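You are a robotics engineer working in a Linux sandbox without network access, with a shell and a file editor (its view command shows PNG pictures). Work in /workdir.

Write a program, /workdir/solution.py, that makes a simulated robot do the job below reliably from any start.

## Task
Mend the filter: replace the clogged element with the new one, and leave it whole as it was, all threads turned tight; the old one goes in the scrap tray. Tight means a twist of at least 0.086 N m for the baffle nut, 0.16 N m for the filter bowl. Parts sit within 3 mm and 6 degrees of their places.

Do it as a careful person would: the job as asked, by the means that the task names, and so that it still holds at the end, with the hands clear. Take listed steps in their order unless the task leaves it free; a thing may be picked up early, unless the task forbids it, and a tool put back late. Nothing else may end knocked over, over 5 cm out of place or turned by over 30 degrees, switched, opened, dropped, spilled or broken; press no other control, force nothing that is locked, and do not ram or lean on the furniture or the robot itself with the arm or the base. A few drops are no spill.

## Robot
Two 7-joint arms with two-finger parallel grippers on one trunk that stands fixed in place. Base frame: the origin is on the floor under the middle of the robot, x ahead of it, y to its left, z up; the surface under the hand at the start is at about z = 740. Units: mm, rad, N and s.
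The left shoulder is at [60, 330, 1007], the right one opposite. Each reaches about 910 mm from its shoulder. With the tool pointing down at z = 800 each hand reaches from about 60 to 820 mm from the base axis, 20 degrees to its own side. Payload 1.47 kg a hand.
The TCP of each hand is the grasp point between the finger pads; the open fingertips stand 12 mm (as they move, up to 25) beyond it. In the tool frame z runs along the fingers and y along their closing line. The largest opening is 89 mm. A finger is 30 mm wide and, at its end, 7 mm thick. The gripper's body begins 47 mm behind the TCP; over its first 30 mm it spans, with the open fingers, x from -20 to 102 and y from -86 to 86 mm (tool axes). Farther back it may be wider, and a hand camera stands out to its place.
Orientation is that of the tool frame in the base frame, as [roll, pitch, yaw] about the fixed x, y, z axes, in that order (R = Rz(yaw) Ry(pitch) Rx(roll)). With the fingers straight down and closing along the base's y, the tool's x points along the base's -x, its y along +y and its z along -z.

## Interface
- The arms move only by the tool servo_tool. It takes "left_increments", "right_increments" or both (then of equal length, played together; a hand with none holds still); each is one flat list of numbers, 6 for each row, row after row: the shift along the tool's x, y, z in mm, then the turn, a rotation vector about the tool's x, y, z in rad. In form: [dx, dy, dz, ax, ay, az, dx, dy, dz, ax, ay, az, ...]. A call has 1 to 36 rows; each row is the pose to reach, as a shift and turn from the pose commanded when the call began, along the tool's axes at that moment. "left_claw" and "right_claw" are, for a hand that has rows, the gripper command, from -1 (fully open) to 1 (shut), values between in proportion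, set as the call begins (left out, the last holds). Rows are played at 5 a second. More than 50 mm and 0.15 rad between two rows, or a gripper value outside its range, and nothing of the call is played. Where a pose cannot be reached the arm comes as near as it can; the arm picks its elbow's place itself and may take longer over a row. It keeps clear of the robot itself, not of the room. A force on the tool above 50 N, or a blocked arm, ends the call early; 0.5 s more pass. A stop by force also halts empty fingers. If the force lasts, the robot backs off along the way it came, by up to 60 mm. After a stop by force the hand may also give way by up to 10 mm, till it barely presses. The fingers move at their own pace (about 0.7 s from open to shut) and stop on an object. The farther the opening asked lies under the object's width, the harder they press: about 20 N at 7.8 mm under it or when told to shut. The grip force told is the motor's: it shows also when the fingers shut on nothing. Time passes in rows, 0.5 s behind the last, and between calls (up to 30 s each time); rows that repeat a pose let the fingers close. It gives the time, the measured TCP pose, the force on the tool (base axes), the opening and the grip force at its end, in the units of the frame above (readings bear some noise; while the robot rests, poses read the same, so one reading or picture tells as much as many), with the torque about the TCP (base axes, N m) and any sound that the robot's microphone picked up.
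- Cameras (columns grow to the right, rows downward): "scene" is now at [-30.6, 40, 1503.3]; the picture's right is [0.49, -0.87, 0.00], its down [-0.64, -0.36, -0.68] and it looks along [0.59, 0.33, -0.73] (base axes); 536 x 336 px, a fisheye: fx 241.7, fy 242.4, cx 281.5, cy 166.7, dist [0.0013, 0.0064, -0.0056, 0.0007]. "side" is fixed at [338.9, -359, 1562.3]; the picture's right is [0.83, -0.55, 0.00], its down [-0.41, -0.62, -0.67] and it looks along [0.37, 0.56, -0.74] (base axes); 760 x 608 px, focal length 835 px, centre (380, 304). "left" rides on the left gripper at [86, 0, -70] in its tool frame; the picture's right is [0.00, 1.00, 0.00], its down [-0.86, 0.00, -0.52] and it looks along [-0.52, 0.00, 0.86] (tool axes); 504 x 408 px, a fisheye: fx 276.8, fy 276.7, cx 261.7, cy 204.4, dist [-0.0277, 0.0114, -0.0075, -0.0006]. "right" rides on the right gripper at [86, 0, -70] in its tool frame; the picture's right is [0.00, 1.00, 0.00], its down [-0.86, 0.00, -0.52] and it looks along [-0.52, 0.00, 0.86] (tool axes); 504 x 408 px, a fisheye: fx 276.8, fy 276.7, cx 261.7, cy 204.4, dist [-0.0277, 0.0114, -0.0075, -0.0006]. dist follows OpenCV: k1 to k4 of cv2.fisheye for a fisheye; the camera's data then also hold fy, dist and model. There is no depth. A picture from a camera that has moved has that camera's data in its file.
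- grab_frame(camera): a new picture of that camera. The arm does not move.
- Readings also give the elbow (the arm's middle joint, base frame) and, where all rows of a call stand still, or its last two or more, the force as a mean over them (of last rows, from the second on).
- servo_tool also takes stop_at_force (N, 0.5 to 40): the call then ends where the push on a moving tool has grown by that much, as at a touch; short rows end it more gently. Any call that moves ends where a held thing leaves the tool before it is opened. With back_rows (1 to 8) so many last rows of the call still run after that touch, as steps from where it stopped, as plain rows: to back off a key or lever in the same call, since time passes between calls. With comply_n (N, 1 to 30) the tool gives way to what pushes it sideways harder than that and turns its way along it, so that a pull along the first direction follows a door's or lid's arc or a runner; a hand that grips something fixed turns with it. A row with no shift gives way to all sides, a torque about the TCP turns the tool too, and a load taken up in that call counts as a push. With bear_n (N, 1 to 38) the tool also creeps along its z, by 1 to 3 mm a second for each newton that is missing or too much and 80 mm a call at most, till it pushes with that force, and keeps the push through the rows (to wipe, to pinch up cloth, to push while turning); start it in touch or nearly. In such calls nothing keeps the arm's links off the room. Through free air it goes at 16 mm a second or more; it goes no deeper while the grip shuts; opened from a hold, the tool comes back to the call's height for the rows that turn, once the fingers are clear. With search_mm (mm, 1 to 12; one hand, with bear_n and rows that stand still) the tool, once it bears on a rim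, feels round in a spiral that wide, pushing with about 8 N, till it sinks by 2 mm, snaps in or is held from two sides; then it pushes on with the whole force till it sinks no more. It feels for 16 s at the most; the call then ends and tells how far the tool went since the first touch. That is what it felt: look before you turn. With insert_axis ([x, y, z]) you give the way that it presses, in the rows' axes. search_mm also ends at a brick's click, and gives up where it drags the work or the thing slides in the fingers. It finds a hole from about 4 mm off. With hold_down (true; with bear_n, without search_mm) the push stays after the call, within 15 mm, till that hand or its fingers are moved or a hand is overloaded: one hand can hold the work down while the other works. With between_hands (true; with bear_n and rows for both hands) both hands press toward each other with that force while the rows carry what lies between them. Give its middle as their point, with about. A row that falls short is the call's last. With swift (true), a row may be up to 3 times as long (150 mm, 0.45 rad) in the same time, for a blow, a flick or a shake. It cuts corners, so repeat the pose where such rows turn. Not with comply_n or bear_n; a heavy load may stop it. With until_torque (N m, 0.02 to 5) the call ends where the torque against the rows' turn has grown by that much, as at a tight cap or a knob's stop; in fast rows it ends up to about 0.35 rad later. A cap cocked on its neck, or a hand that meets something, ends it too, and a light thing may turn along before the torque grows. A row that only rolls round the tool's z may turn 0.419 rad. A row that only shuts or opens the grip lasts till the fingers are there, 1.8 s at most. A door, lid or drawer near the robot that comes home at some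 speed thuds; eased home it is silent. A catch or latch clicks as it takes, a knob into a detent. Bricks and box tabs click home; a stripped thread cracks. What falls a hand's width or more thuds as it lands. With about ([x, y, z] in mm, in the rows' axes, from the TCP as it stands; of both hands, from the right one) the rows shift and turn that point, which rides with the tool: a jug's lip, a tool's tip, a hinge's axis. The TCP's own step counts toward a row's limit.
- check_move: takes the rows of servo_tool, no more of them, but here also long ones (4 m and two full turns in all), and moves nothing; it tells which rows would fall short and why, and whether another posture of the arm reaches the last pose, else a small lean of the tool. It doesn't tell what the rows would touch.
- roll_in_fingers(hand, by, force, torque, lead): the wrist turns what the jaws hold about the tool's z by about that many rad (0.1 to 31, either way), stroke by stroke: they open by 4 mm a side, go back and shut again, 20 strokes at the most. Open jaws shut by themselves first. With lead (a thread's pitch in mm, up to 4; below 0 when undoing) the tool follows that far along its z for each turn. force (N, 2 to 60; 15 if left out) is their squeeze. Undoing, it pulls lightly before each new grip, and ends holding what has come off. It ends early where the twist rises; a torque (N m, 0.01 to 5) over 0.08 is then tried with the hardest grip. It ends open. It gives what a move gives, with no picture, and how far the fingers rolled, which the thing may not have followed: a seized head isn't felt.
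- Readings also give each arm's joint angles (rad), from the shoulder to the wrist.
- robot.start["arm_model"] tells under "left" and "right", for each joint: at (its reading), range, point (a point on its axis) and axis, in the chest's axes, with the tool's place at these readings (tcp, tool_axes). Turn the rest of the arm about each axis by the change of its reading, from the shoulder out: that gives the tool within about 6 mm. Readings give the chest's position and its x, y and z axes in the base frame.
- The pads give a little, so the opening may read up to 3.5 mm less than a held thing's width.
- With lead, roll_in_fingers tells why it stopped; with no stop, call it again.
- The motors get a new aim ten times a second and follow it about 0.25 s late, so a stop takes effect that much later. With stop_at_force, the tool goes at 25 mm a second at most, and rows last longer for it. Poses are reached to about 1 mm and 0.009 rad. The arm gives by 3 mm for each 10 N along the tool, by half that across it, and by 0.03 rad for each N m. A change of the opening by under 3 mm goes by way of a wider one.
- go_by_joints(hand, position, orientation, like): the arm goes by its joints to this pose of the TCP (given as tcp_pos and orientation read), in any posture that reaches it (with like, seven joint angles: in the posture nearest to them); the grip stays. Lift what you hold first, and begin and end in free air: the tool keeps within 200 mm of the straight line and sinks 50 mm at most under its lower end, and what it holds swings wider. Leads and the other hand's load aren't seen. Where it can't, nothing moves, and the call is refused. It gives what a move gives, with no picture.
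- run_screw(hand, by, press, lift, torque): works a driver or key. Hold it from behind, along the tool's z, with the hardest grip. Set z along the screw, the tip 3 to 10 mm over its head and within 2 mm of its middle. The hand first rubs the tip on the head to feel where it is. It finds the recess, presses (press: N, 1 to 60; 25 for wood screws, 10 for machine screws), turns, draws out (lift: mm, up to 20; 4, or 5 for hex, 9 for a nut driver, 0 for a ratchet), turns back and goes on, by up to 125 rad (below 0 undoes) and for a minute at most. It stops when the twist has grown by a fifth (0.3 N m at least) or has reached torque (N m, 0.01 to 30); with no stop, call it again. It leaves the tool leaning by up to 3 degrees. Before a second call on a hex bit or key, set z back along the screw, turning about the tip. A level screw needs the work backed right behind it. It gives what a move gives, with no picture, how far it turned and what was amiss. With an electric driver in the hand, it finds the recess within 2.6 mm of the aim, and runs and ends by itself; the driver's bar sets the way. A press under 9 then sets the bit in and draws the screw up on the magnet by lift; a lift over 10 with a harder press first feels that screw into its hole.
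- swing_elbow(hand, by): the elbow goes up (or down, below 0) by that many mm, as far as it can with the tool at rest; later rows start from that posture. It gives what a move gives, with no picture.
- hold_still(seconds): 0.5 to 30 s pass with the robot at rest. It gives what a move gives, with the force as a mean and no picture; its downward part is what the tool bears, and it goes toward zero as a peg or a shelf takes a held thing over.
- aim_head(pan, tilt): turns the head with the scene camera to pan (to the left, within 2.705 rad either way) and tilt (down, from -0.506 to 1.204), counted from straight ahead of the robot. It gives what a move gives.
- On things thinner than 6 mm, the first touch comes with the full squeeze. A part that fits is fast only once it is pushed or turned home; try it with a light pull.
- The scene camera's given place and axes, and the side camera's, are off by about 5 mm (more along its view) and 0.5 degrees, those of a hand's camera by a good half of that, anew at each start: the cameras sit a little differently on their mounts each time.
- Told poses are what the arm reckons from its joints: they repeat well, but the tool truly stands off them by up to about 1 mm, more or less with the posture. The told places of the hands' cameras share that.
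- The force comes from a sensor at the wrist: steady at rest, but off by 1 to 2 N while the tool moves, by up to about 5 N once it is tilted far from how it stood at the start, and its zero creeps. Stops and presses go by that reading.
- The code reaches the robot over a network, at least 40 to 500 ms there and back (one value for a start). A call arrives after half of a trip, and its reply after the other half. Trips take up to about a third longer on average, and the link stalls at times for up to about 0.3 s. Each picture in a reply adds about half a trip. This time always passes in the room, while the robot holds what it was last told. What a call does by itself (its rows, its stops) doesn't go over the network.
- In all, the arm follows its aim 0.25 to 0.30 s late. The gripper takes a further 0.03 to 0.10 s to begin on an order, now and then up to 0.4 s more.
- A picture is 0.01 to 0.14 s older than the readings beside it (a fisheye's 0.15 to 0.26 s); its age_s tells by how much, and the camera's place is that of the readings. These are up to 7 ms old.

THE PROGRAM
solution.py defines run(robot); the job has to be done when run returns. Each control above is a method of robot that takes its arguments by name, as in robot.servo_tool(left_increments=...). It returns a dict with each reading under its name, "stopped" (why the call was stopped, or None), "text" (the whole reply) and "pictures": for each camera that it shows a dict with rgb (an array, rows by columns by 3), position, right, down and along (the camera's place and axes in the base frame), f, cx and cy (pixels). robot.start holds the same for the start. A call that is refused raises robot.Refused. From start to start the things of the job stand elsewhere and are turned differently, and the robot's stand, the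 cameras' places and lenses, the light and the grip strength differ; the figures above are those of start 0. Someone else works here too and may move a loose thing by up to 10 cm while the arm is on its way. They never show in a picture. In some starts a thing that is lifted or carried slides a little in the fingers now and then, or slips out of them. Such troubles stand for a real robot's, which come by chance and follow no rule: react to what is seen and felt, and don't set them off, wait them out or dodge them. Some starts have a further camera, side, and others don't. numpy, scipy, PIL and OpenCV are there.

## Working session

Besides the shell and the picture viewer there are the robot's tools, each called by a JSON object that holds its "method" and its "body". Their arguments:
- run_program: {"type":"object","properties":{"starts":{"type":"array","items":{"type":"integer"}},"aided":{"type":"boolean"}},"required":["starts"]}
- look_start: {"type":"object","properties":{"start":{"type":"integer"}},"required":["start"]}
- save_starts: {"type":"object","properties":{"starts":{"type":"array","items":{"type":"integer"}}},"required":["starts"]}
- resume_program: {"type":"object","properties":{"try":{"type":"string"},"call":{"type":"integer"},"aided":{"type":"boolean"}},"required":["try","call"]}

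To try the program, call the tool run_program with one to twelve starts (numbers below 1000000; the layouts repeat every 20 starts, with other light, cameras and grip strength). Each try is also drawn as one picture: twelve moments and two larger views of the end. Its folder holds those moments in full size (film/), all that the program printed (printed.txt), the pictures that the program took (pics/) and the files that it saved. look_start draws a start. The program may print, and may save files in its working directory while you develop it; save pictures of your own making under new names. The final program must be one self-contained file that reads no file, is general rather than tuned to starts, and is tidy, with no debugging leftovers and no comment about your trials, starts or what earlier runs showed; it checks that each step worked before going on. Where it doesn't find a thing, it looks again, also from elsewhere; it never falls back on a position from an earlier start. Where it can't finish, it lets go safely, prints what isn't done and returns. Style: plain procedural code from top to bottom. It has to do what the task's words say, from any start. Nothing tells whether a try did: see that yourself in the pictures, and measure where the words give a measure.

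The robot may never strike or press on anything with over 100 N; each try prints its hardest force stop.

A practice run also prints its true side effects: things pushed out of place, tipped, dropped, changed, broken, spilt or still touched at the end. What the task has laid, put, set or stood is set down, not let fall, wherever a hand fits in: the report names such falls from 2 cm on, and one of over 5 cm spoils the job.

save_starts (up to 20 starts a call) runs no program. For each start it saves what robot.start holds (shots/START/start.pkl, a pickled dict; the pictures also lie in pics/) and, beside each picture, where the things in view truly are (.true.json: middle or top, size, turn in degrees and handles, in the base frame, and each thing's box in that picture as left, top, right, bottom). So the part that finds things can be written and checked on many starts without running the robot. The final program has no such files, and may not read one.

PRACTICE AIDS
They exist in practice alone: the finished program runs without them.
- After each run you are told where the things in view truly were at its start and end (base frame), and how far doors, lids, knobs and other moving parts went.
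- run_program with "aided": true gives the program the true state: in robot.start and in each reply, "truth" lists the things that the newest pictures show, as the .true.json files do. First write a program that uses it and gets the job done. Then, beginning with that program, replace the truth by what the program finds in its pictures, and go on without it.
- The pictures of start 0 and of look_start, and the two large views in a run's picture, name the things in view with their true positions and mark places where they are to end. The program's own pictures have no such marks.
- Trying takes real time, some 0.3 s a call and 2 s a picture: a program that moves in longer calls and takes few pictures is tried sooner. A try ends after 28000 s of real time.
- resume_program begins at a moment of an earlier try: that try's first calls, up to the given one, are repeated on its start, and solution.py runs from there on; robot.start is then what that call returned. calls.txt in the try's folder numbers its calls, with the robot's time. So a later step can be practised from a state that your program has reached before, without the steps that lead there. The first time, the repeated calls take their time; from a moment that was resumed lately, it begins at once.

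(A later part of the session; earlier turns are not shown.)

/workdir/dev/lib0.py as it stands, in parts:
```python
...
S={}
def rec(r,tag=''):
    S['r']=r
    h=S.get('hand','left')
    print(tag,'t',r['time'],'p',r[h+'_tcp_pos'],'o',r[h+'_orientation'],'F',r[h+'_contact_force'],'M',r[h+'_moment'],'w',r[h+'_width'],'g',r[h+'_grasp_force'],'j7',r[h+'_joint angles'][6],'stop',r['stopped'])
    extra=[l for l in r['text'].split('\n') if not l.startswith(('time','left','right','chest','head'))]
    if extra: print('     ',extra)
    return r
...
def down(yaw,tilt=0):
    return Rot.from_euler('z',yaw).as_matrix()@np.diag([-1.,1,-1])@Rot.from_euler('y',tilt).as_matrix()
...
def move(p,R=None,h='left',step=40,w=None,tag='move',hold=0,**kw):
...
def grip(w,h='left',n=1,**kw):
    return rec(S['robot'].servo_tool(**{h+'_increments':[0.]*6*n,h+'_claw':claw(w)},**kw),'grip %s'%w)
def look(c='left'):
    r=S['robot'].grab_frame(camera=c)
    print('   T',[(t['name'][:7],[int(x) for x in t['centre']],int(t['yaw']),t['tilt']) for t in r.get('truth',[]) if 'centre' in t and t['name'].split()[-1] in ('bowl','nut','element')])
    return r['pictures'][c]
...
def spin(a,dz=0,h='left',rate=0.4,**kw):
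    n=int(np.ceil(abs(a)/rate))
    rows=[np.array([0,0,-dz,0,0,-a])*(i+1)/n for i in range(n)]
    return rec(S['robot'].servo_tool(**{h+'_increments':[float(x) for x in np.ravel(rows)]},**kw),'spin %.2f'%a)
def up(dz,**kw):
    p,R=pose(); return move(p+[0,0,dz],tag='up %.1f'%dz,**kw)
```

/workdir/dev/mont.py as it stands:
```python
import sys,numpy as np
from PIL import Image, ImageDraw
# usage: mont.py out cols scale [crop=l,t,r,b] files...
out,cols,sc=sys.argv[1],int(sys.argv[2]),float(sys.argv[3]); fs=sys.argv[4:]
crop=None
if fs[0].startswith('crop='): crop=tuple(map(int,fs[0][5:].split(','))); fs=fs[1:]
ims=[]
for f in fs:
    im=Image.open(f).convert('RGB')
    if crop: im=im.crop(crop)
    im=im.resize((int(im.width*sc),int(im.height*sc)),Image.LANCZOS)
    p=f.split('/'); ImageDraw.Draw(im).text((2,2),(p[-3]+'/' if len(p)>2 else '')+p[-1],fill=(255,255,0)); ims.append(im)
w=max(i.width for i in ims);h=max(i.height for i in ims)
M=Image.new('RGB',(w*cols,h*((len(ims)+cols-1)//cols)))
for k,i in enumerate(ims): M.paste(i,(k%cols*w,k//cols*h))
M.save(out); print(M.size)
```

```bash
cd /workdir; head -28 runs/003_start0/printed.txt | cut -c1-200; ls runs/003_start0/pics | grep png | tr '\n' ' '; python3 dev/mont.py v/a.png 4 1.0 $(ls runs/003_start0/pics/*_left.png | tail -15 | sed -n '1,9p;13,15p')
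```

```text
 t 78.4 p [547.5, 41.1, 847.2] o [3.142, -0.005, 2.82] F [0.0, 0.0, -0.6] M [-0.01, 0.01, -0.01] w 50.8 g 19.7 j7 3.056 stop None
up 60.0 t 80.4 p [547.0, 40.6, 907.7] o [3.142, -0.005, 2.82] F [0.2, -0.1, -0.5] M [0.02, 0.04, 0.01] w 50.8 g 19.5 j7 3.058 stop None
   T [('new ele', [557, 135, 757], 148, 0), ('baffle ', [548, 40, 827], -90, 0), ('filter ', [548, 40, 900], -18, 0), ('clogged', [548, 40, 801], -90, 0)]
spin -4.40 t 83.9 p [546.7, 40.9, 907.6] o [3.138, 0.002, -1.575] F [0.0, -0.1, -0.5] M [0.01, 0.01, -0.01] w 50.8 g 19.8 j7 -1.079 stop None
   T [('new ele', [557, 135, 757], 148, 0), ('baffle ', [548, 40, 827], -90, 0), ('filter ', [547, 42, 900], 90, 1), ('clogged', [548, 40, 801], -90, 0)]
move t 86.1 p [400.6, 60.3, 906.8] o [-3.142, 0.002, -1.57] F [0.0, -0.3, -0.7] M [0.04, 0.02, 0.01] w 50.8 g 19.8 j7 -0.897 stop None
move t 87.5 p [400.1, 60.1, 800.4] o [3.14, -0.002, -1.573] F [0.2, -0.2, -0.3] M [0.0, 0.03, 0.0] w 50.8 g 19.9 j7 -0.918 stop None
up -15.0 t 90.3 p [400.0, 59.9, 792.2] o [3.14, -0.002, -1.573] F [0.0, -0.1, 0.0] M [0.0, -0.02, 0.0] w 50.8 g 19.2 j7 -0.934 stop stopped in row 10 (left hand): the force on the tool changed by as m
      ["stopped in row 10 (left hand): the force on the tool changed by as much as was asked; the commanded pose now lies on the row's line, as far along as the tool got"]
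   T [('new ele', [557, 135, 757], 148, 0), ('baffle ', [548, 40, 827], -90, 0), ('filter ', [400, 60, 784], 90, 0), ('clogged', [548, 40, 801], -90, 0)]
grip 89 t 92.2 p [400.0, 59.9, 792.2] o [3.14, 0.0, -1.573] F [0.1, -0.1, 0.0] M [0.0, 0.02, -0.01] w 88.7 g 0.0 j7 -0.934 stop None
up 100.0 t 93.6 p [399.9, 60.7, 891.8] o [3.14, -0.002, -1.573] F [0.0, 0.0, -0.7] M [-0.01, 0.01, -0.01] w 88.7 g 0.0 j7 -0.902 stop None
   T [('new ele', [557, 135, 757], 148, 0), ('baffle ', [548, 40, 827], -90, 0), ('filter ', [400, 60, 784], 90, 0), ('clogged', [548, 40, 801], -90, 0)]
move t 95.7 p [548.0, 39.5, 900.3] o [3.136, 0.0, -1.573] F [0.0, 0.1, -0.1] M [-0.03, 0.0, 0.0] w 88.7 g 0.0 j7 -1.079 stop None
   T [('new ele', [557, 135, 757], 148, 0), ('baffle ', [548, 40, 827], -90, 0), ('filter ', [400, 60, 784], 90, 0), ('clogged', [548, 40, 801], -90, 0)]
move t 98.0 p [548.0, 40.1, 860.1] o [-3.141, -0.002, -1.572] F [0.0, -0.1, -0.1] M [0.0, 0.0, 0.0] w 45.2 g 0.2 j7 -1.082 stop None
   T [('new ele', [557, 135, 757], 148, 0), ('baffle ', [548, 40, 827], -90, 0), ('filter ', [400, 60, 784], 90, 0), ('clogged', [548, 40, 801], -90, 0)]
move t 101.2 p [548.0, 39.6, 841.9] o [-3.141, -0.002, -1.572] F [0.1, 0.0, -0.1] M [-0.01, 0.02, -0.01] w 45.2 g 0.0 j7 -1.103 stop None
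   T [('new ele', [557, 135, 757], 148, 0), ('baffle ', [548, 40, 827], -90, 0), ('filter ', [400, 60, 784], 90, 0), ('clogged', [548, 40, 801], -90, 0)]
grip 0 t 103.1 p [547.5, 39.3, 842.4] o [-3.136, 0.001, -1.573] F [-2.5, -0.4, 0.2] M [-0.02, 0.01, 0.01] w 32.0 g 19.8 j7 -1.096 stop None
   T [('new ele', [557, 135, 757], 148, 0), ('baffle ', [548, 40, 827], -90, 0), ('filter ', [400, 60, 784], 90, 0), ('clogged', [548, 40, 801], -90, 0)]
roll t 128.6 p [547.6, 39.9, 844.0] o [3.14, -0.004, 1.564] F [0.1, -0.2, -0.2] M [0.02, 0.03, 0.0] w 48.1 g 0.0 j7 1.89 stop None
      ['fingers rolled: -6.283', 'strokes: 3']
   T [('new ele', [557, 135, 757], 148, 0), ('baffle ', [548, 40, 828], -90, 0), ('filter ', [400, 60, 784], 90, 0), ('clogged', [548, 40, 801], -90, 0)]
roll t 162.9 p [547.8, 40.7, 845.7] o [-3.138, -0.003, 1.557] F [0.0, -0.1, 0.0] M [0.0, 0.0, 0.0] w 47.5 g 0.2 j7 1.95 stop None
      ['fingers rolled: -6.283', 'strokes: 3']
   T [('new ele', [557, 135, 757], 148, 0), ('baffle ', [548, 40, 829], -91, 0), ('filter ', [400, 60, 784], 90, 0), ('clogged', [548, 40, 801], -90, 0)]
roll t 196.6 p [547.9, 40.6, 850.3] o [-3.133, 0.0, 1.552] F [0.0, 0.0, -0.1] M [-0.01, 0.0, 0.0] w 35.3 g 0.0 j7 1.946 stop None
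028_left.png 031_left.png 036_left.png 039_left.png 042_left.png 044_left.png 047_left.png 049_left.png 052_left.png 055_left.png 058_left.png 061_left.png 064_left.png 067_left.png 070_left.png 072_left.png (2016, 1224)
```

View /workdir/v/a.png

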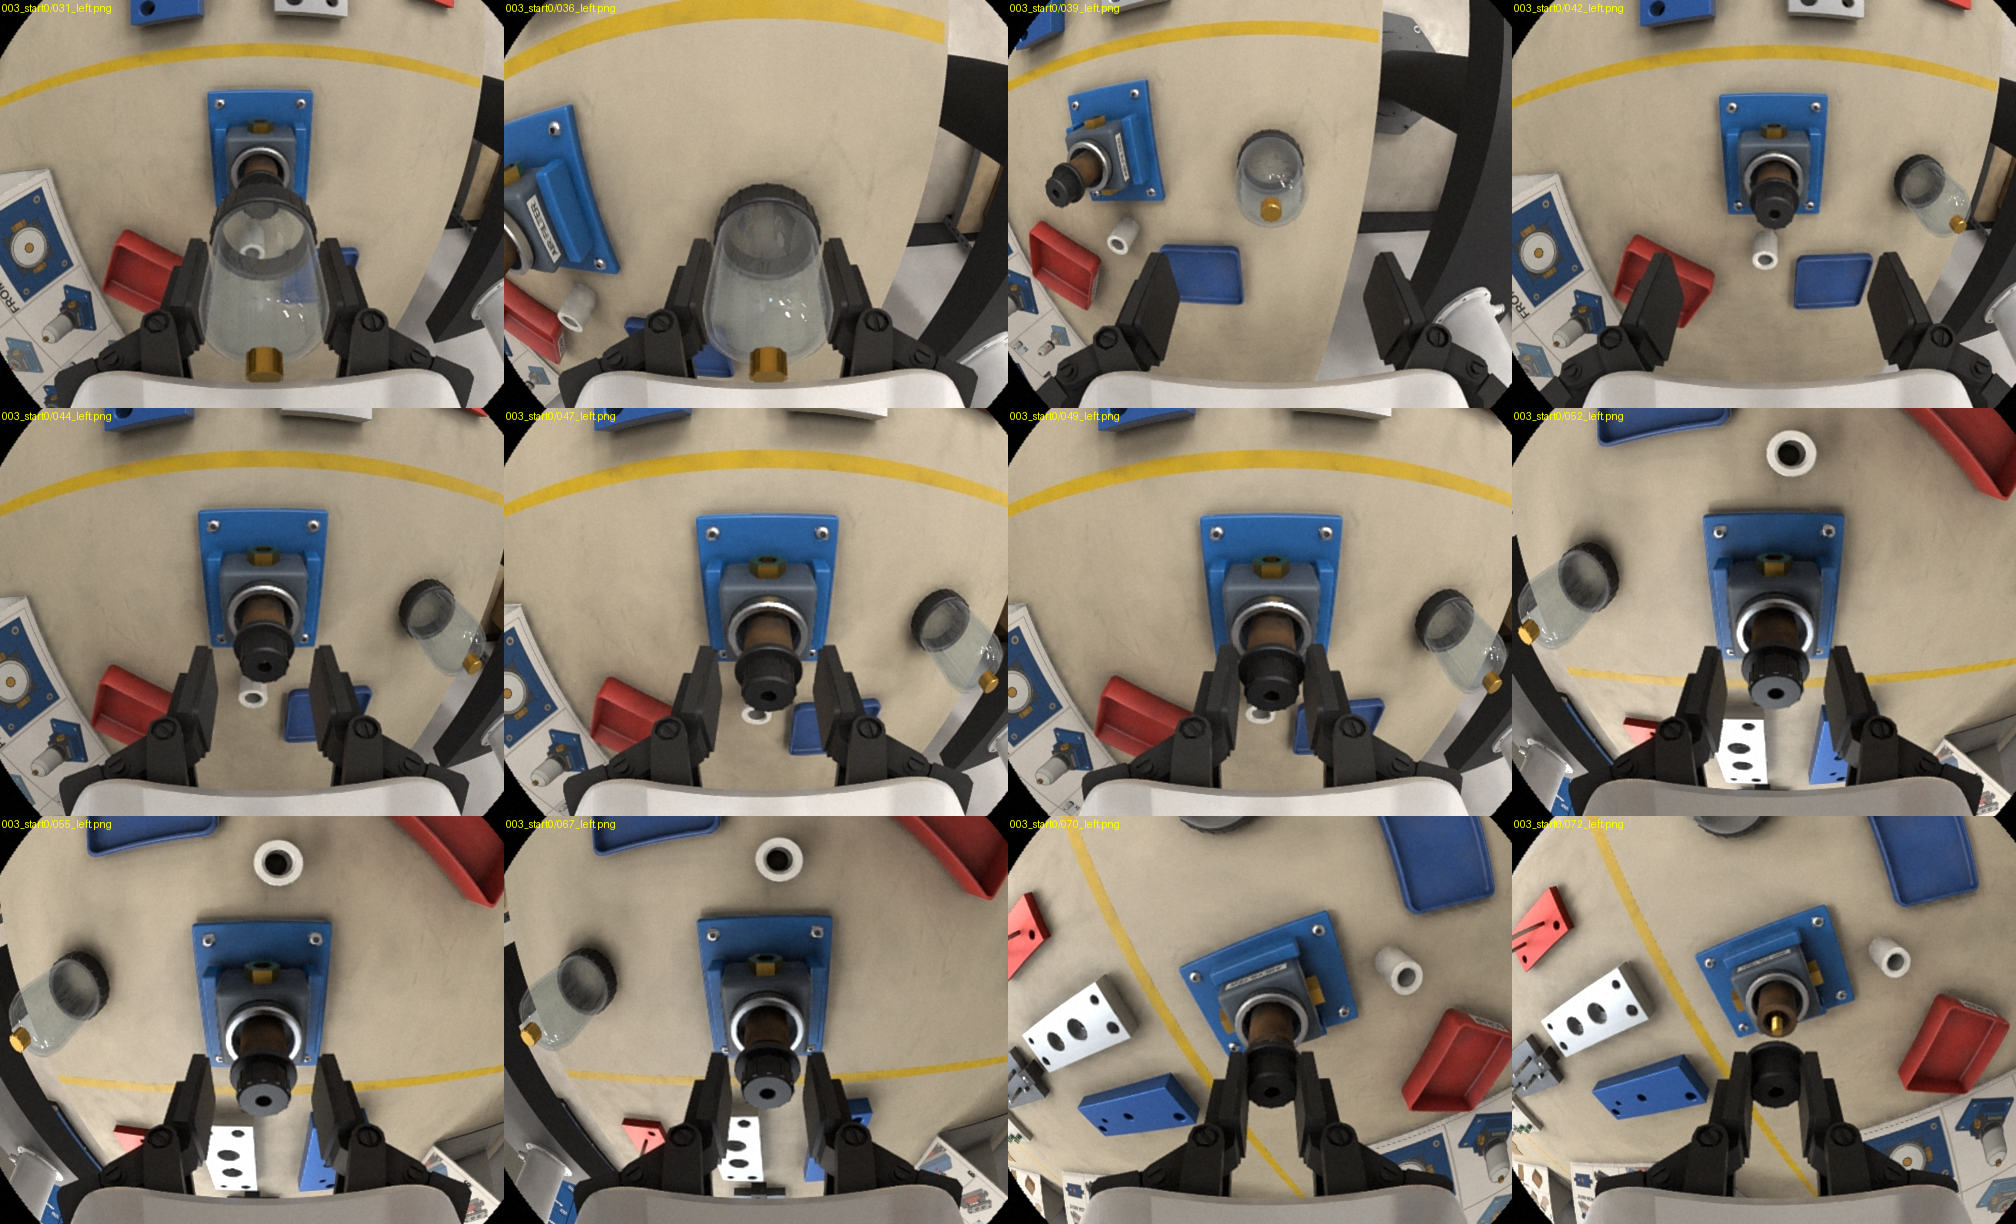

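```bash
cd /workdir; tail -3 runs/003_start0/calls.txt; cat > dev/e3.py <<'E'
def run(robot):
    S['robot']=robot; rec(robot.hold_still(seconds=0.5))
    c=np.array([548,40.]); D=down(1.57)
    spin(-4.4)
    move([420,-30,890],D); move([420,-30,780],D)
    up(-20,step=1,stop_at_force=2); look()
    grip(45); up(60); look(); up(70)
    move([*c,890],D); move([*c,850],D); look()
    move([*c,826],D,step=2,stop_at_force=3); grip(0); look()
    up(60,step=5); look()
    move([691,201,886],D); move([691,201,800],D); up(-20,step=1,stop_at_force=2); grip(45); up(100); look()
    move([*c,890],D); move([*c,860],D); look()
    move([c[0],c[1]-20,860],down(1.57,-0.6),w=89); look()
    move([c[0],c[1]-20,860],down(1.57,0.6),w=89); look()
    move([*c,890],D,w=45)
    move([557,135,890],D); move([557,135,820],D); look(); move([557,135,782],D,step=4,stop_at_force=3); grip(0); look()
    up(105); move([*c,886],D); move([*c,880],D); look(); move([*c,820],D,step=2,stop_at_force=3); look()
    grip(45); up(60); look()
    move([420,-30,890],D); move([420,-30,790],D);move([420,-30,768],D,step=3,stop_at_force=3); grip(0); look()
    up(105); move([*c,872],D); move([*c,862],D); look(); move([*c,840],D,step=.5,stop_at_force=2); look()
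E
cat dev/lib0.py dev/e3.py > solution.py
```

```text
53 314.7 s grab_frame
54 316.9 s servo_tool
55 317.2 s grab_frame
```

{"method": "resume_program", "body": {"try": "003_start0", "call": 54, "aided": true}}

```text
start 0: the program crashed; ended at 400 s after 57 calls; force stops 0; side effects: filter baffle is still touched; picture: runs/004_start0/film.png
truly, at the start (base frame, mm): new element middle [557.0, 135.0, 757.0], turned 148.0 degrees; baffle nut middle [548.0, 40.0, 827.0], turned -90.0 degrees; filter bowl middle [548.0, 40.0, 828.0], turned -90.0 degrees; clogged element middle [548.0, 40.0, 801.0], turned -90.0 degrees; scrap tray top [691.0, 201.0, 744.0], turned -123.0 degrees; ejector plate middle [393.0, -173.0, 772.0], turned -90.0 degrees; core plate middle [508.0, -163.0, 749.0], turned -90.0 degrees; spares tray middle [478.0, 200.0, 746.0], turned -90.0 degrees; cavity plate middle [623.0, -163.0, 751.0], turned -90.0 degrees; scrap tray middle [691.0, 201.0, 755.0], turned -123.0 degrees
truly, at the end (base frame, mm): new element middle [548.0, 40.0, 801.0], turned 148.0 degrees; baffle nut middle [548.0, 40.0, 842.0], turned -104.0 degrees; filter bowl middle [400.0, 60.0, 784.0], turned 90.0 degrees; clogged element middle [691.0, 202.0, 761.0], turned -90.0 degrees; scrap tray top [691.0, 201.0, 744.0], turned -123.0 degrees; spares tray middle [478.0, 200.0, 746.0], turned -90.0 degrees; core plate middle [508.0, -163.0, 749.0], turned -90.0 degrees; cavity plate middle [623.0, -163.0, 751.0], turned -90.0 degrees; scrap tray middle [691.0, 201.0, 755.0], turned -123.0 degrees; ejector plate middle [393.0, -173.0, 772.0], turned -90.0 degrees; leaflet middle [894.0, 253.0, 873.0], turned -91.0 degrees; spacer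 block middle [393.0, -573.0, 757.0], turned -90.0 degrees
-0.01, -0.01, 0.01] w 45.2 g 0.0 j7 -1.002 stop None
up 60.0 t 387.0 p [548.1, 40.3, 890.2] o [3.138, 0.002, -1.574] F [-0.4, 0.4, -0.4] M [-0.04, -0.01, 0.01] w 45.2 g 0.1 j7 -1.007 stop None
   T [('new ele', [548, 40, 801], 148, 0), ('baffle ', [420, -31, 749], -102, 0), ('filter ', [400, 60, 784], 90, 0), ('clogged', [691, 202, 761], -90, 0)]
move t 389.1 p [420.4, -29.4, 891.0] o [3.14, 0.003, -1.573] F [-0.1, 0.3, 0.0] M [-0.04, -0.01, -0.01] w 45.2 g 0.1 j7 -0.749 stop None
move t 390.5 p [420.2, -31.2, 790.2] o [3.142, -0.005, -1.574] F [0.0, 0.0, -0.1] M [0.0, 0.01, 0.01] w 45.2 g 0.0 j7 -0.712 stop None
move t 393.0 p [419.4, -29.8, 767.3] o [3.142, -0.004, -1.574] F [-0.3, 0.0, 0.0] M [0.0, -0.03, 0.01] w 45.2 g 0.1 j7 -0.7 stop None
grip 0 t 394.4 p [419.7, -30.7, 769.2] o [-3.141, -0.002, -1.565] F [-0.4, -0.1, 3.3] M [-0.05, 0.0, 0.0] w 22.3 g 19.5 j7 -0.691 stop None
   T [('new ele', [548, 40, 801], 148, 0), ('baffle ', [420, -31, 749], -104, 0), ('filter ', [400, 60, 784], 90, 0), ('clogged', [691, 202, 761], -90, 0)]
up 105.0 t 396.3 p [419.3, -30.0, 872.5] o [3.138, 0.002, -1.565] F [-0.2, 0.1, -0.6] M [-0.03, -0.02, 0.0] w 22.3 g 20.0 j7 -0.733 stop None
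move t 398.0 p [549.1, 39.9, 872.0] o [-3.138, -0.003, -1.572] F [-0.2, 0.4, -0.2] M [-0.06, -0.02, -0.01] w 22.3 g 19.7 j7 -0.993 stop None
move t 399.1 p [548.0, 40.0, 862.5] o [-3.141, 0.004, -1.573] F [-0.3, 0.0, -0.1] M [-0.01, -0.02, 0.01] w 22.3 g 19.9 j7 -1.002 stop None
   T [('new ele', [548, 40, 801], 148, 0), ('baffle ', [548, 40, 842], -104, 0), ('filter ', [400, 60, 784], 90, 0), ('clogged', [691, 202, 761], -90, 0)]
Traceback (most recent call last):
  File "solution.py", line 58, in run
    up(105); move([*c,872],D); move([*c,862],D); look(); move([*c,840],D,step=.5,stop_at_force=2); look()
                                                         ~~~~^^^^^^^^^^^^^^^^^^^^^^^^^^^^^^^^^^^^
  File "solution.py", line 24, in move
    return rec(S['robot'].servo_tool(**kw),tag)
               ~~~~~~~~~~~~~~~~~~~~~^^^^^^
Refused: increments must be a list of 6 to 216 entries
```

```bash
cd /workdir; grep -E -A1 '^grip|stopped in' runs/004_start0/printed.txt | grep -v '^      ' | head -28 | cut -c1-170; tail -3 runs/004_start0/calls.txt;  python3 dev/mont.py v/a.png 4 1.9 crop=130,90,390,340 $(ls runs/004_start0/pics/*_left.png | tail -15 | sed -n '1,2p;4,10p;12,13p;15p')
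```

```text
up -20.0 t 327.1 p [419.7, -30.5, 770.8] o [-3.14, 0.0, -1.573] F [-0.2, -0.1, -0.1] M [0.0, -0.02, 0.0] w 22.3 g 19.4 j7 -0.754 stop stopped in row 11 (left hand): the f
   T [('new ele', [557, 135, 757], 148, 0), ('baffle ', [420, -31, 749], -102, 1), ('filter ', [400, 60, 784], 90, 0), ('clogged', [548, 40, 801], -90, 0)]
grip 45 t 328.8 p [419.7, -30.5, 770.8] o [-3.14, 0.0, -1.573] F [-0.2, -0.1, -0.2] M [0.0, -0.02, 0.0] w 44.8 g 0.0 j7 -0.754 stop None
up 60.0 t 330.1 p [419.8, -30.0, 830.6] o [-3.14, 0.0, -1.573] F [-0.4, 0.1, -0.5] M [-0.01, -0.04, -0.01] w 44.8 g 0.0 j7 -0.761 stop None
--
grip 0 t 339.6 p [548.5, 39.7, 825.7] o [-3.142, 0.0, -1.566] F [-0.2, -0.2, 0.2] M [0.0, -0.01, 0.01] w 24.8 g 19.9 j7 -1.023 stop None
   T [('new ele', [557, 135, 757], 148, 0), ('baffle ', [420, -31, 749], -102, 0), ('filter ', [400, 60, 784], 90, 0), ('clogged', [549, 40, 801], -90, 1)]
--
up -20.0 t 351.5 p [690.8, 201.4, 785.6] o [-3.141, 0.002, -1.574] F [-0.1, -0.1, 0.4] M [0.0, -0.01, 0.0] w 24.8 g 20.4 j7 -1.398 stop stopped in row 17 (left hand): the
grip 45 t 352.7 p [690.8, 201.4, 785.6] o [-3.141, 0.002, -1.574] F [-0.3, -0.1, 0.1] M [0.0, -0.04, 0.0] w 45.2 g 0.0 j7 -1.398 stop None
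up 100.0 t 354.2 p [690.4, 201.7, 885.3] o [-3.141, 0.002, -1.574] F [-0.2, 0.1, -0.5] M [-0.02, 0.0, 0.01] w 45.2 g 0.0 j7 -1.389 stop None
--
grip 0 t 373.0 p [556.3, 135.7, 781.6] o [3.138, 0.0, -1.571] F [-0.3, 0.0, -0.1] M [0.0, -0.03, 0.0] w 24.8 g 20.1 j7 -1.189 stop None
   T [('new ele', [557, 135, 757], 148, 0), ('baffle ', [420, -31, 749], -102, 0), ('filter ', [400, 60, 784], 90, 0), ('clogged', [691, 202, 761], -90, 0)]
--
move t 384.1 p [547.9, 40.3, 829.9] o [-3.142, 0.0, -1.574] F [-0.4, 0.2, -0.1] M [0.01, 0.0, 0.0] w 24.8 g 20.3 j7 -1.002 stop stopped in row 28 (left hand): the force o
   T [('new ele', [548, 39, 806], 148, 0), ('baffle ', [420, -31, 749], -102, 0), ('filter ', [400, 60, 784], 90, 0), ('clogged', [691, 202, 761], -90, 0)]
grip 45 t 385.8 p [548.1, 40.1, 830.7] o [-3.142, 0.0, -1.574] F [-0.2, 0.1, 0.0] M [-0.01, -0.01, 0.01] w 45.2 g 0.0 j7 -1.002 stop None
up 60.0 t 387.0 p [548.1, 40.3, 890.2] o [3.138, 0.002, -1.574] F [-0.4, 0.4, -0.4] M [-0.04, -0.01, 0.01] w 45.2 g 0.1 j7 -1.007 stop None
--
grip 0 t 394.4 p [419.7, -30.7, 769.2] o [-3.141, -0.002, -1.565] F [-0.4, -0.1, 3.3] M [-0.05, 0.0, 0.0] w 22.3 g 19.5 j7 -0.691 stop None
   T [('new ele', [548, 40, 801], 148, 0), ('baffle ', [420, -31, 749], -104, 0), ('filter ', [400, 60, 784], 90, 0), ('clogged', [691, 202, 761], -90, 0)]
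108 398.0 s servo_tool
109 399.1 s servo_tool
110 399.3 s grab_frame
(1976, 1425)
```

View /workdir/v/a.png

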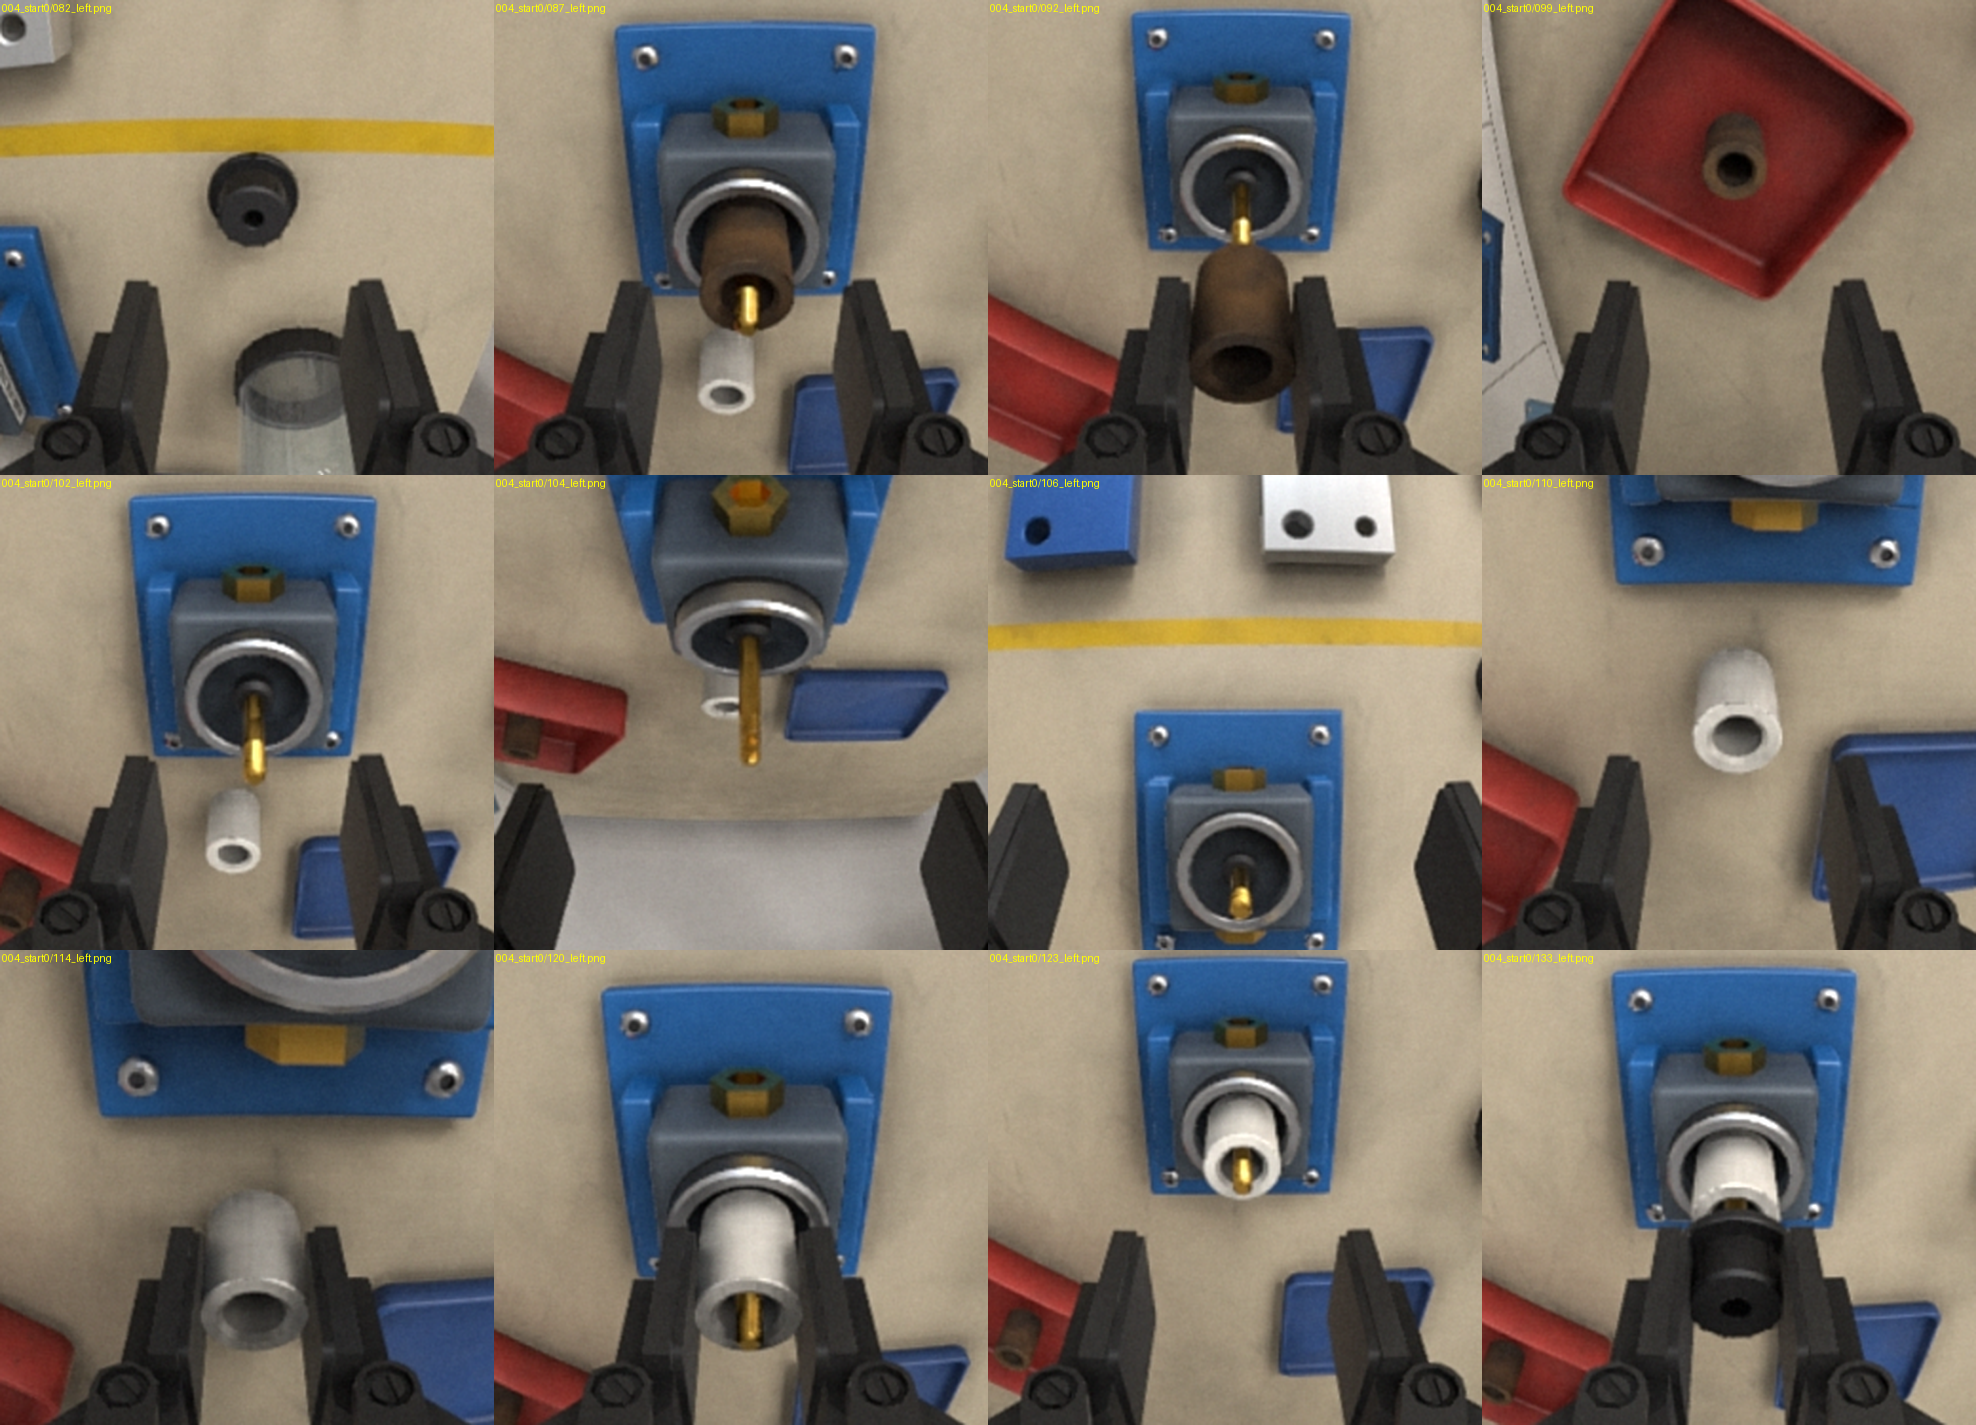

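```bash
cd /workdir; sed -i "s/'stop',r\['stopped'\])/'stop',(r['stopped'] or '')[:70])/; s/    if extra: print('     ',extra)/    extra=[l for l in extra if not l.startswith('stopped in')]\n    if extra: print('     ',extra)/" dev/lib0.py; cat > dev/e4.py <<'E'
def run(robot):
    S['robot']=robot; rec(robot.hold_still(seconds=0.5))
    c=np.array([548,40.]); D=down(1.57)
    move([*c,840],D,step=1,stop_at_force=2); look()
    spin(3.14,bear_n=3); look()
    for i in range(24):
        r=spin(-3.14,dz=-0.5,until_torque=0.06); 
        if i<3 or i%4==0 or r['stopped']: look()
        if r['stopped']: break
        grip(32); spin(3.14); grip(0)
    rec(robot.hold_still(seconds=0.5))
    for i in range(5):
        spin(-0.1,rate=0.05)
    look()
    grip(45); up(60); look()
E
cat dev/lib0.py dev/e4.py > solution.py
```

```text
(no output)
```

{"method": "resume_program", "body": {"try": "004_start0", "call": 109, "aided": true}}

```text
start 0: the program ran to its end; ended at 542 s after 83 calls; force stops 0; side effects: none; picture: runs/005_start0/film.png
truly, at the start (base frame, mm): new element middle [557.0, 135.0, 757.0], turned 148.0 degrees; baffle nut middle [548.0, 40.0, 827.0], turned -90.0 degrees; filter bowl middle [548.0, 40.0, 828.0], turned -90.0 degrees; clogged element middle [548.0, 40.0, 801.0], turned -90.0 degrees; scrap tray top [691.0, 201.0, 744.0], turned -123.0 degrees; ejector plate middle [393.0, -173.0, 772.0], turned -90.0 degrees; core plate middle [508.0, -163.0, 749.0], turned -90.0 degrees; spares tray middle [478.0, 200.0, 746.0], turned -90.0 degrees; cavity plate middle [623.0, -163.0, 751.0], turned -90.0 degrees; scrap tray middle [691.0, 201.0, 755.0], turned -123.0 degrees
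truly, at the end (base frame, mm): new element middle [548.0, 39.0, 801.0], turned 141.0 degrees; baffle nut middle [548.0, 40.0, 827.0], turned -43.0 degrees; filter bowl middle [400.0, 60.0, 784.0], turned 90.0 degrees; clogged element middle [691.0, 202.0, 761.0], turned -90.0 degrees; scrap tray top [691.0, 201.0, 744.0], turned -123.0 degrees; spares tray middle [478.0, 200.0, 746.0], turned -90.0 degrees; core plate middle [508.0, -163.0, 749.0], turned -90.0 degrees; cavity plate middle [623.0, -163.0, 751.0], turned -90.0 degrees; scrap tray middle [691.0, 201.0, 755.0], turned -123.0 degrees; ejector plate middle [393.0, -173.0, 772.0], turned -90.0 degrees; leaflet middle [894.0, 253.0, 873.0], turned -91.0 degrees; spacer block middle [393.0, -573.0, 757.0], turned -90.0 degrees
0.002, 1.565] F [-0.6, -0.3, -0.3] M [0.04, -0.05, 0.01] w 32.4 g 0.2 j7 1.97 stop 
grip 0 t 520.8 p [547.7, 39.7, 838.8] o [-3.14, 0.0, 1.564] F [-0.1, -0.1, -0.2] M [-0.01, -0.01, 0.0] w 31.7 g 19.4 j7 1.969 stop 
spin -3.14 t 523.2 p [547.7, 40.5, 838.3] o [-3.14, 0.001, -1.581] F [-1.9, 2.6, 0.4] M [0.01, -0.03, 0.0] w 31.7 g 20.5 j7 -0.969 stop 
grip 32 t 524.9 p [547.8, 39.5, 838.9] o [-3.138, 0.0, -1.578] F [0.0, -0.1, -0.1] M [0.02, 0.0, -0.01] w 32.4 g 0.1 j7 -0.965 stop 
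spin 3.14 t 527.3 p [547.8, 39.5, 837.7] o [3.14, -0.004, 1.566] F [-0.3, -0.1, 0.1] M [0.01, -0.03, 0.0] w 32.4 g 0.0 j7 1.979 stop 
grip 0 t 528.5 p [547.7, 39.8, 837.8] o [3.141, -0.005, 1.562] F [-1.4, -0.3, 0.3] M [0.04, -0.01, 0.0] w 31.1 g 19.7 j7 1.976 stop 
spin -3.14 t 530.5 p [547.7, 40.0, 837.7] o [-3.141, 0.002, 0.489] F [0.0, -0.1, -0.1] M [0.01, -0.04, -0.03] w 30.8 g 19.7 j7 0.96 stop stopped in row 4 (left hand): the torque grew by the amount asked; the
   T [('new ele', [548, 39, 801], 141, 0), ('baffle ', [548, 40, 827], -19, 0), ('filter ', [400, 60, 784], 90, 0), ('clogged', [691, 202, 761], -90, 0)]
 t 532.2 p [547.7, 40.0, 837.7] o [-3.14, 0.002, 0.491] F [1.6, -0.7, -0.1] M [0.04, -0.09, 0.0] w 30.8 g 19.5 j7 0.962 stop 
spin -0.10 t 533.4 p [547.7, 40.0, 837.6] o [3.141, 0.002, 0.396] F [0.9, -0.3, -0.1] M [0.0, -0.09, 0.05] w 30.8 g 19.6 j7 0.874 stop 
spin -0.10 t 534.7 p [547.7, 40.0, 837.6] o [-3.141, 0.002, 0.297] F [0.4, -0.3, -0.1] M [0.11, 0.06, 0.06] w 30.8 g 20.0 j7 0.78 stop 
spin -0.10 t 535.9 p [547.7, 40.0, 837.6] o [3.142, 0.002, 0.2] F [-0.5, -0.1, 0.1] M [0.04, 0.03, 0.18] w 30.8 g 20.6 j7 0.693 stop 
spin -0.10 t 537.1 p [547.8, 40.0, 837.6] o [-3.14, 0.002, 0.099] F [-0.1, -0.1, -0.2] M [-0.01, -0.04, 0.23] w 30.8 g 19.5 j7 0.599 stop 
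spin -0.10 t 538.4 p [547.9, 40.0, 837.6] o [-3.14, 0.002, 0.002] F [-0.1, -0.4, -0.2] M [0.06, -0.02, 0.26] w 30.8 g 20.0 j7 0.508 stop 
   T [('new ele', [548, 39, 801], 141, 0), ('baffle ', [548, 40, 827], -43, 0), ('filter ', [400, 60, 784], 90, 0), ('clogged', [691, 202, 761], -90, 0)]
grip 45 t 540.0 p [547.9, 40.0, 837.6] o [-3.14, 0.002, -0.002] F [-0.2, 0.0, 0.0] M [-0.01, -0.02, 0.0] w 45.2 g 0.1 j7 0.506 stop 
up 60.0 t 541.2 p [547.4, 40.2, 897.6] o [-3.14, 0.002, -0.002] F [-0.2, 0.0, -0.5] M [-0.01, -0.02, 0.01] w 45.2 g 0.1 j7 0.513 stop 
   T [('new ele', [548, 39, 801], 141, 0), ('baffle ', [548, 40, 827], -43, 0), ('filter ', [400, 60, 784], 90, 0), ('clogged', [691, 202, 761], -90, 0)]
```

```bash
cd /workdir; sed -E "s/\('new ele[^)]*\), //; s/, \('filter.*//" runs/005_start0/printed.txt | awk 'NR<14 || /spin -|T /' | cut -c1-190 | head -50
```

```text
 t 400.9 p [547.6, 39.8, 857.0] o [-3.14, 0.0, -1.573] F [-0.1, 0.1, -0.1] M [-0.03, 0.0, 0.0] w 31.1 g 19.8 j7 -0.998 stop 
move t 402.9 p [547.7, 39.7, 853.1] o [-3.14, 0.0, -1.573] F [-0.2, 0.4, -0.1] M [-0.02, -0.03, 0.0] w 31.1 g 19.6 j7 -0.998 stop stopped in row 6 (left hand): the force on the tool changed 
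   T [('baffle ', [548, 39, 838], -103, 0)
spin 3.14 t 406.0 p [547.8, 39.9, 846.6] o [3.141, 0.002, 1.551] F [-0.3, 0.3, 1.2] M [-0.01, 0.0, -0.35] w 31.7 g 19.8 j7 1.939 stop 
   T [('baffle ', [548, 40, 833], -22, 0)
spin -3.14 t 409.6 p [547.7, 40.3, 846.1] o [3.141, 0.005, -1.581] F [-1.8, 2.4, 3.4] M [-0.03, 0.04, 0.02] w 31.7 g 20.1 j7 -0.976 stop 
   T [('baffle ', [548, 40, 832], 159, 0)
grip 32 t 412.1 p [547.3, 40.4, 845.6] o [-3.142, 0.005, -1.583] F [0.6, 0.2, -0.1] M [-0.03, -0.01, 0.0] w 32.0 g 0.5 j7 -0.976 stop 
spin 3.14 t 414.5 p [547.6, 40.0, 845.1] o [-3.138, -0.003, 1.566] F [0.1, 0.0, -0.3] M [-0.01, -0.03, -0.01] w 32.0 g 0.6 j7 1.979 stop 
grip 0 t 415.7 p [547.7, 40.0, 845.1] o [-3.138, -0.005, 1.562] F [-0.2, 0.1, 0.0] M [0.03, -0.03, -0.02] w 32.0 g 18.4 j7 1.977 stop 
spin -3.14 t 418.2 p [547.6, 40.4, 844.6] o [-3.138, 0.002, -1.578] F [0.1, 0.2, -0.1] M [0.01, 0.01, -0.01] w 32.0 g 18.9 j7 -0.965 stop 
   T [('baffle ', [548, 40, 832], 56, 0)
grip 32 t 420.2 p [547.5, 40.4, 844.6] o [-3.14, 0.002, -1.576] F [0.0, 0.0, -0.3] M [-0.01, 0.01, 0.0] w 32.0 g 0.0 j7 -0.965 stop 
spin -3.14 t 426.9 p [547.7, 40.7, 844.5] o [3.141, 0.003, -1.578] F [-2.6, 2.3, 0.6] M [0.02, 0.0, 0.01] w 31.1 g 19.7 j7 -0.962 stop 
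   T [('baffle ', [548, 40, 832], -108, 0)
spin -3.14 t 435.1 p [547.7, 41.1, 843.9] o [-3.142, 0.005, -1.579] F [-2.0, 3.1, 0.8] M [0.05, -0.01, 0.01] w 31.7 g 19.9 j7 -0.958 stop 
spin -3.14 t 442.8 p [547.9, 40.3, 842.9] o [-3.141, 0.004, -1.576] F [0.2, 0.1, 0.0] M [0.01, 0.0, -0.02] w 30.8 g 19.9 j7 -0.965 stop 
   T [('baffle ', [548, 40, 831], 16, 0)
spin -3.14 t 451.3 p [547.8, 40.5, 842.9] o [-3.141, 0.007, -1.581] F [-1.9, 2.1, 0.3] M [0.0, 0.01, 0.01] w 31.7 g 19.6 j7 -0.96 stop 
spin -3.14 t 459.6 p [547.5, 40.0, 842.5] o [3.141, 0.002, -1.576] F [0.3, 0.2, -0.1] M [0.01, 0.01, 0.01] w 32.0 g 17.6 j7 -0.955 stop 
spin -3.14 t 468.1 p [547.8, 40.2, 841.7] o [-3.14, 0.0, -1.581] F [-0.2, 0.1, 0.1] M [0.0, -0.01, 0.01] w 31.7 g 20.0 j7 -0.969 stop 
spin -3.14 t 475.7 p [547.8, 39.8, 841.3] o [-3.141, 0.002, -1.58] F [0.5, 0.2, -0.1] M [-0.03, 0.06, -0.02] w 31.1 g 20.4 j7 -0.962 stop 
   T [('baffle ', [548, 40, 830], -167, 0)
spin -3.14 t 483.9 p [547.8, 40.3, 840.6] o [3.136, 0.004, -1.576] F [-1.8, 2.5, 0.5] M [0.02, -0.1, -0.01] w 31.1 g 19.9 j7 -0.956 stop 
spin -3.14 t 491.9 p [547.7, 40.3, 840.3] o [3.141, 0.005, -1.58] F [0.2, 0.6, 0.0] M [0.02, -0.02, -0.02] w 30.8 g 20.5 j7 -0.967 stop 
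spin -3.14 t 499.7 p [547.5, 39.8, 839.9] o [-3.14, 0.002, -1.576] F [0.3, -0.3, 0.0] M [-0.05, -0.04, -0.02] w 31.1 g 19.6 j7 -0.962 stop 
spin -3.14 t 507.4 p [547.5, 40.5, 839.2] o [3.142, 0.0, -1.577] F [0.3, 0.9, -0.1] M [-0.03, 0.01, -0.01] w 32.0 g 20.2 j7 -0.958 stop 
   T [('baffle ', [548, 40, 828], -2, 0)
spin -3.14 t 515.5 p [547.7, 40.3, 838.1] o [-3.14, 0.0, -1.576] F [0.0, 0.5, 0.0] M [0.0, -0.01, 0.01] w 31.1 g 19.9 j7 -0.953 stop 
spin -3.14 t 523.2 p [547.7, 40.5, 838.3] o [-3.14, 0.001, -1.581] F [-1.9, 2.6, 0.4] M [0.01, -0.03, 0.0] w 31.7 g 20.5 j7 -0.969 stop 
spin -3.14 t 530.5 p [547.7, 40.0, 837.7] o [-3.141, 0.002, 0.489] F [0.0, -0.1, -0.1] M [0.01, -0.04, -0.03] w 30.8 g 19.7 j7 0.96 stop stopped in row 4 (left hand): the torque grew by the 
   T [('baffle ', [548, 40, 827], -19, 0)
spin -0.10 t 533.4 p [547.7, 40.0, 837.6] o [3.141, 0.002, 0.396] F [0.9, -0.3, -0.1] M [0.0, -0.09, 0.05] w 30.8 g 19.6 j7 0.874 stop 
spin -0.10 t 534.7 p [547.7, 40.0, 837.6] o [-3.141, 0.002, 0.297] F [0.4, -0.3, -0.1] M [0.11, 0.06, 0.06] w 30.8 g 20.0 j7 0.78 stop 
spin -0.10 t 535.9 p [547.7, 40.0, 837.6] o [3.142, 0.002, 0.2] F [-0.5, -0.1, 0.1] M [0.04, 0.03, 0.18] w 30.8 g 20.6 j7 0.693 stop 
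spin -0.10 t 537.1 p [547.8, 40.0, 837.6] o [-3.14, 0.002, 0.099] F [-0.1, -0.1, -0.2] M [-0.01, -0.04, 0.23] w 30.8 g 19.5 j7 0.599 stop 
spin -0.10 t 538.4 p [547.9, 40.0, 837.6] o [-3.14, 0.002, 0.002] F [-0.1, -0.4, -0.2] M [0.06, -0.02, 0.26] w 30.8 g 20.0 j7 0.508 stop 
   T [('baffle ', [548, 40, 827], -43, 0)
   T [('baffle ', [548, 40, 827], -43, 0)
```

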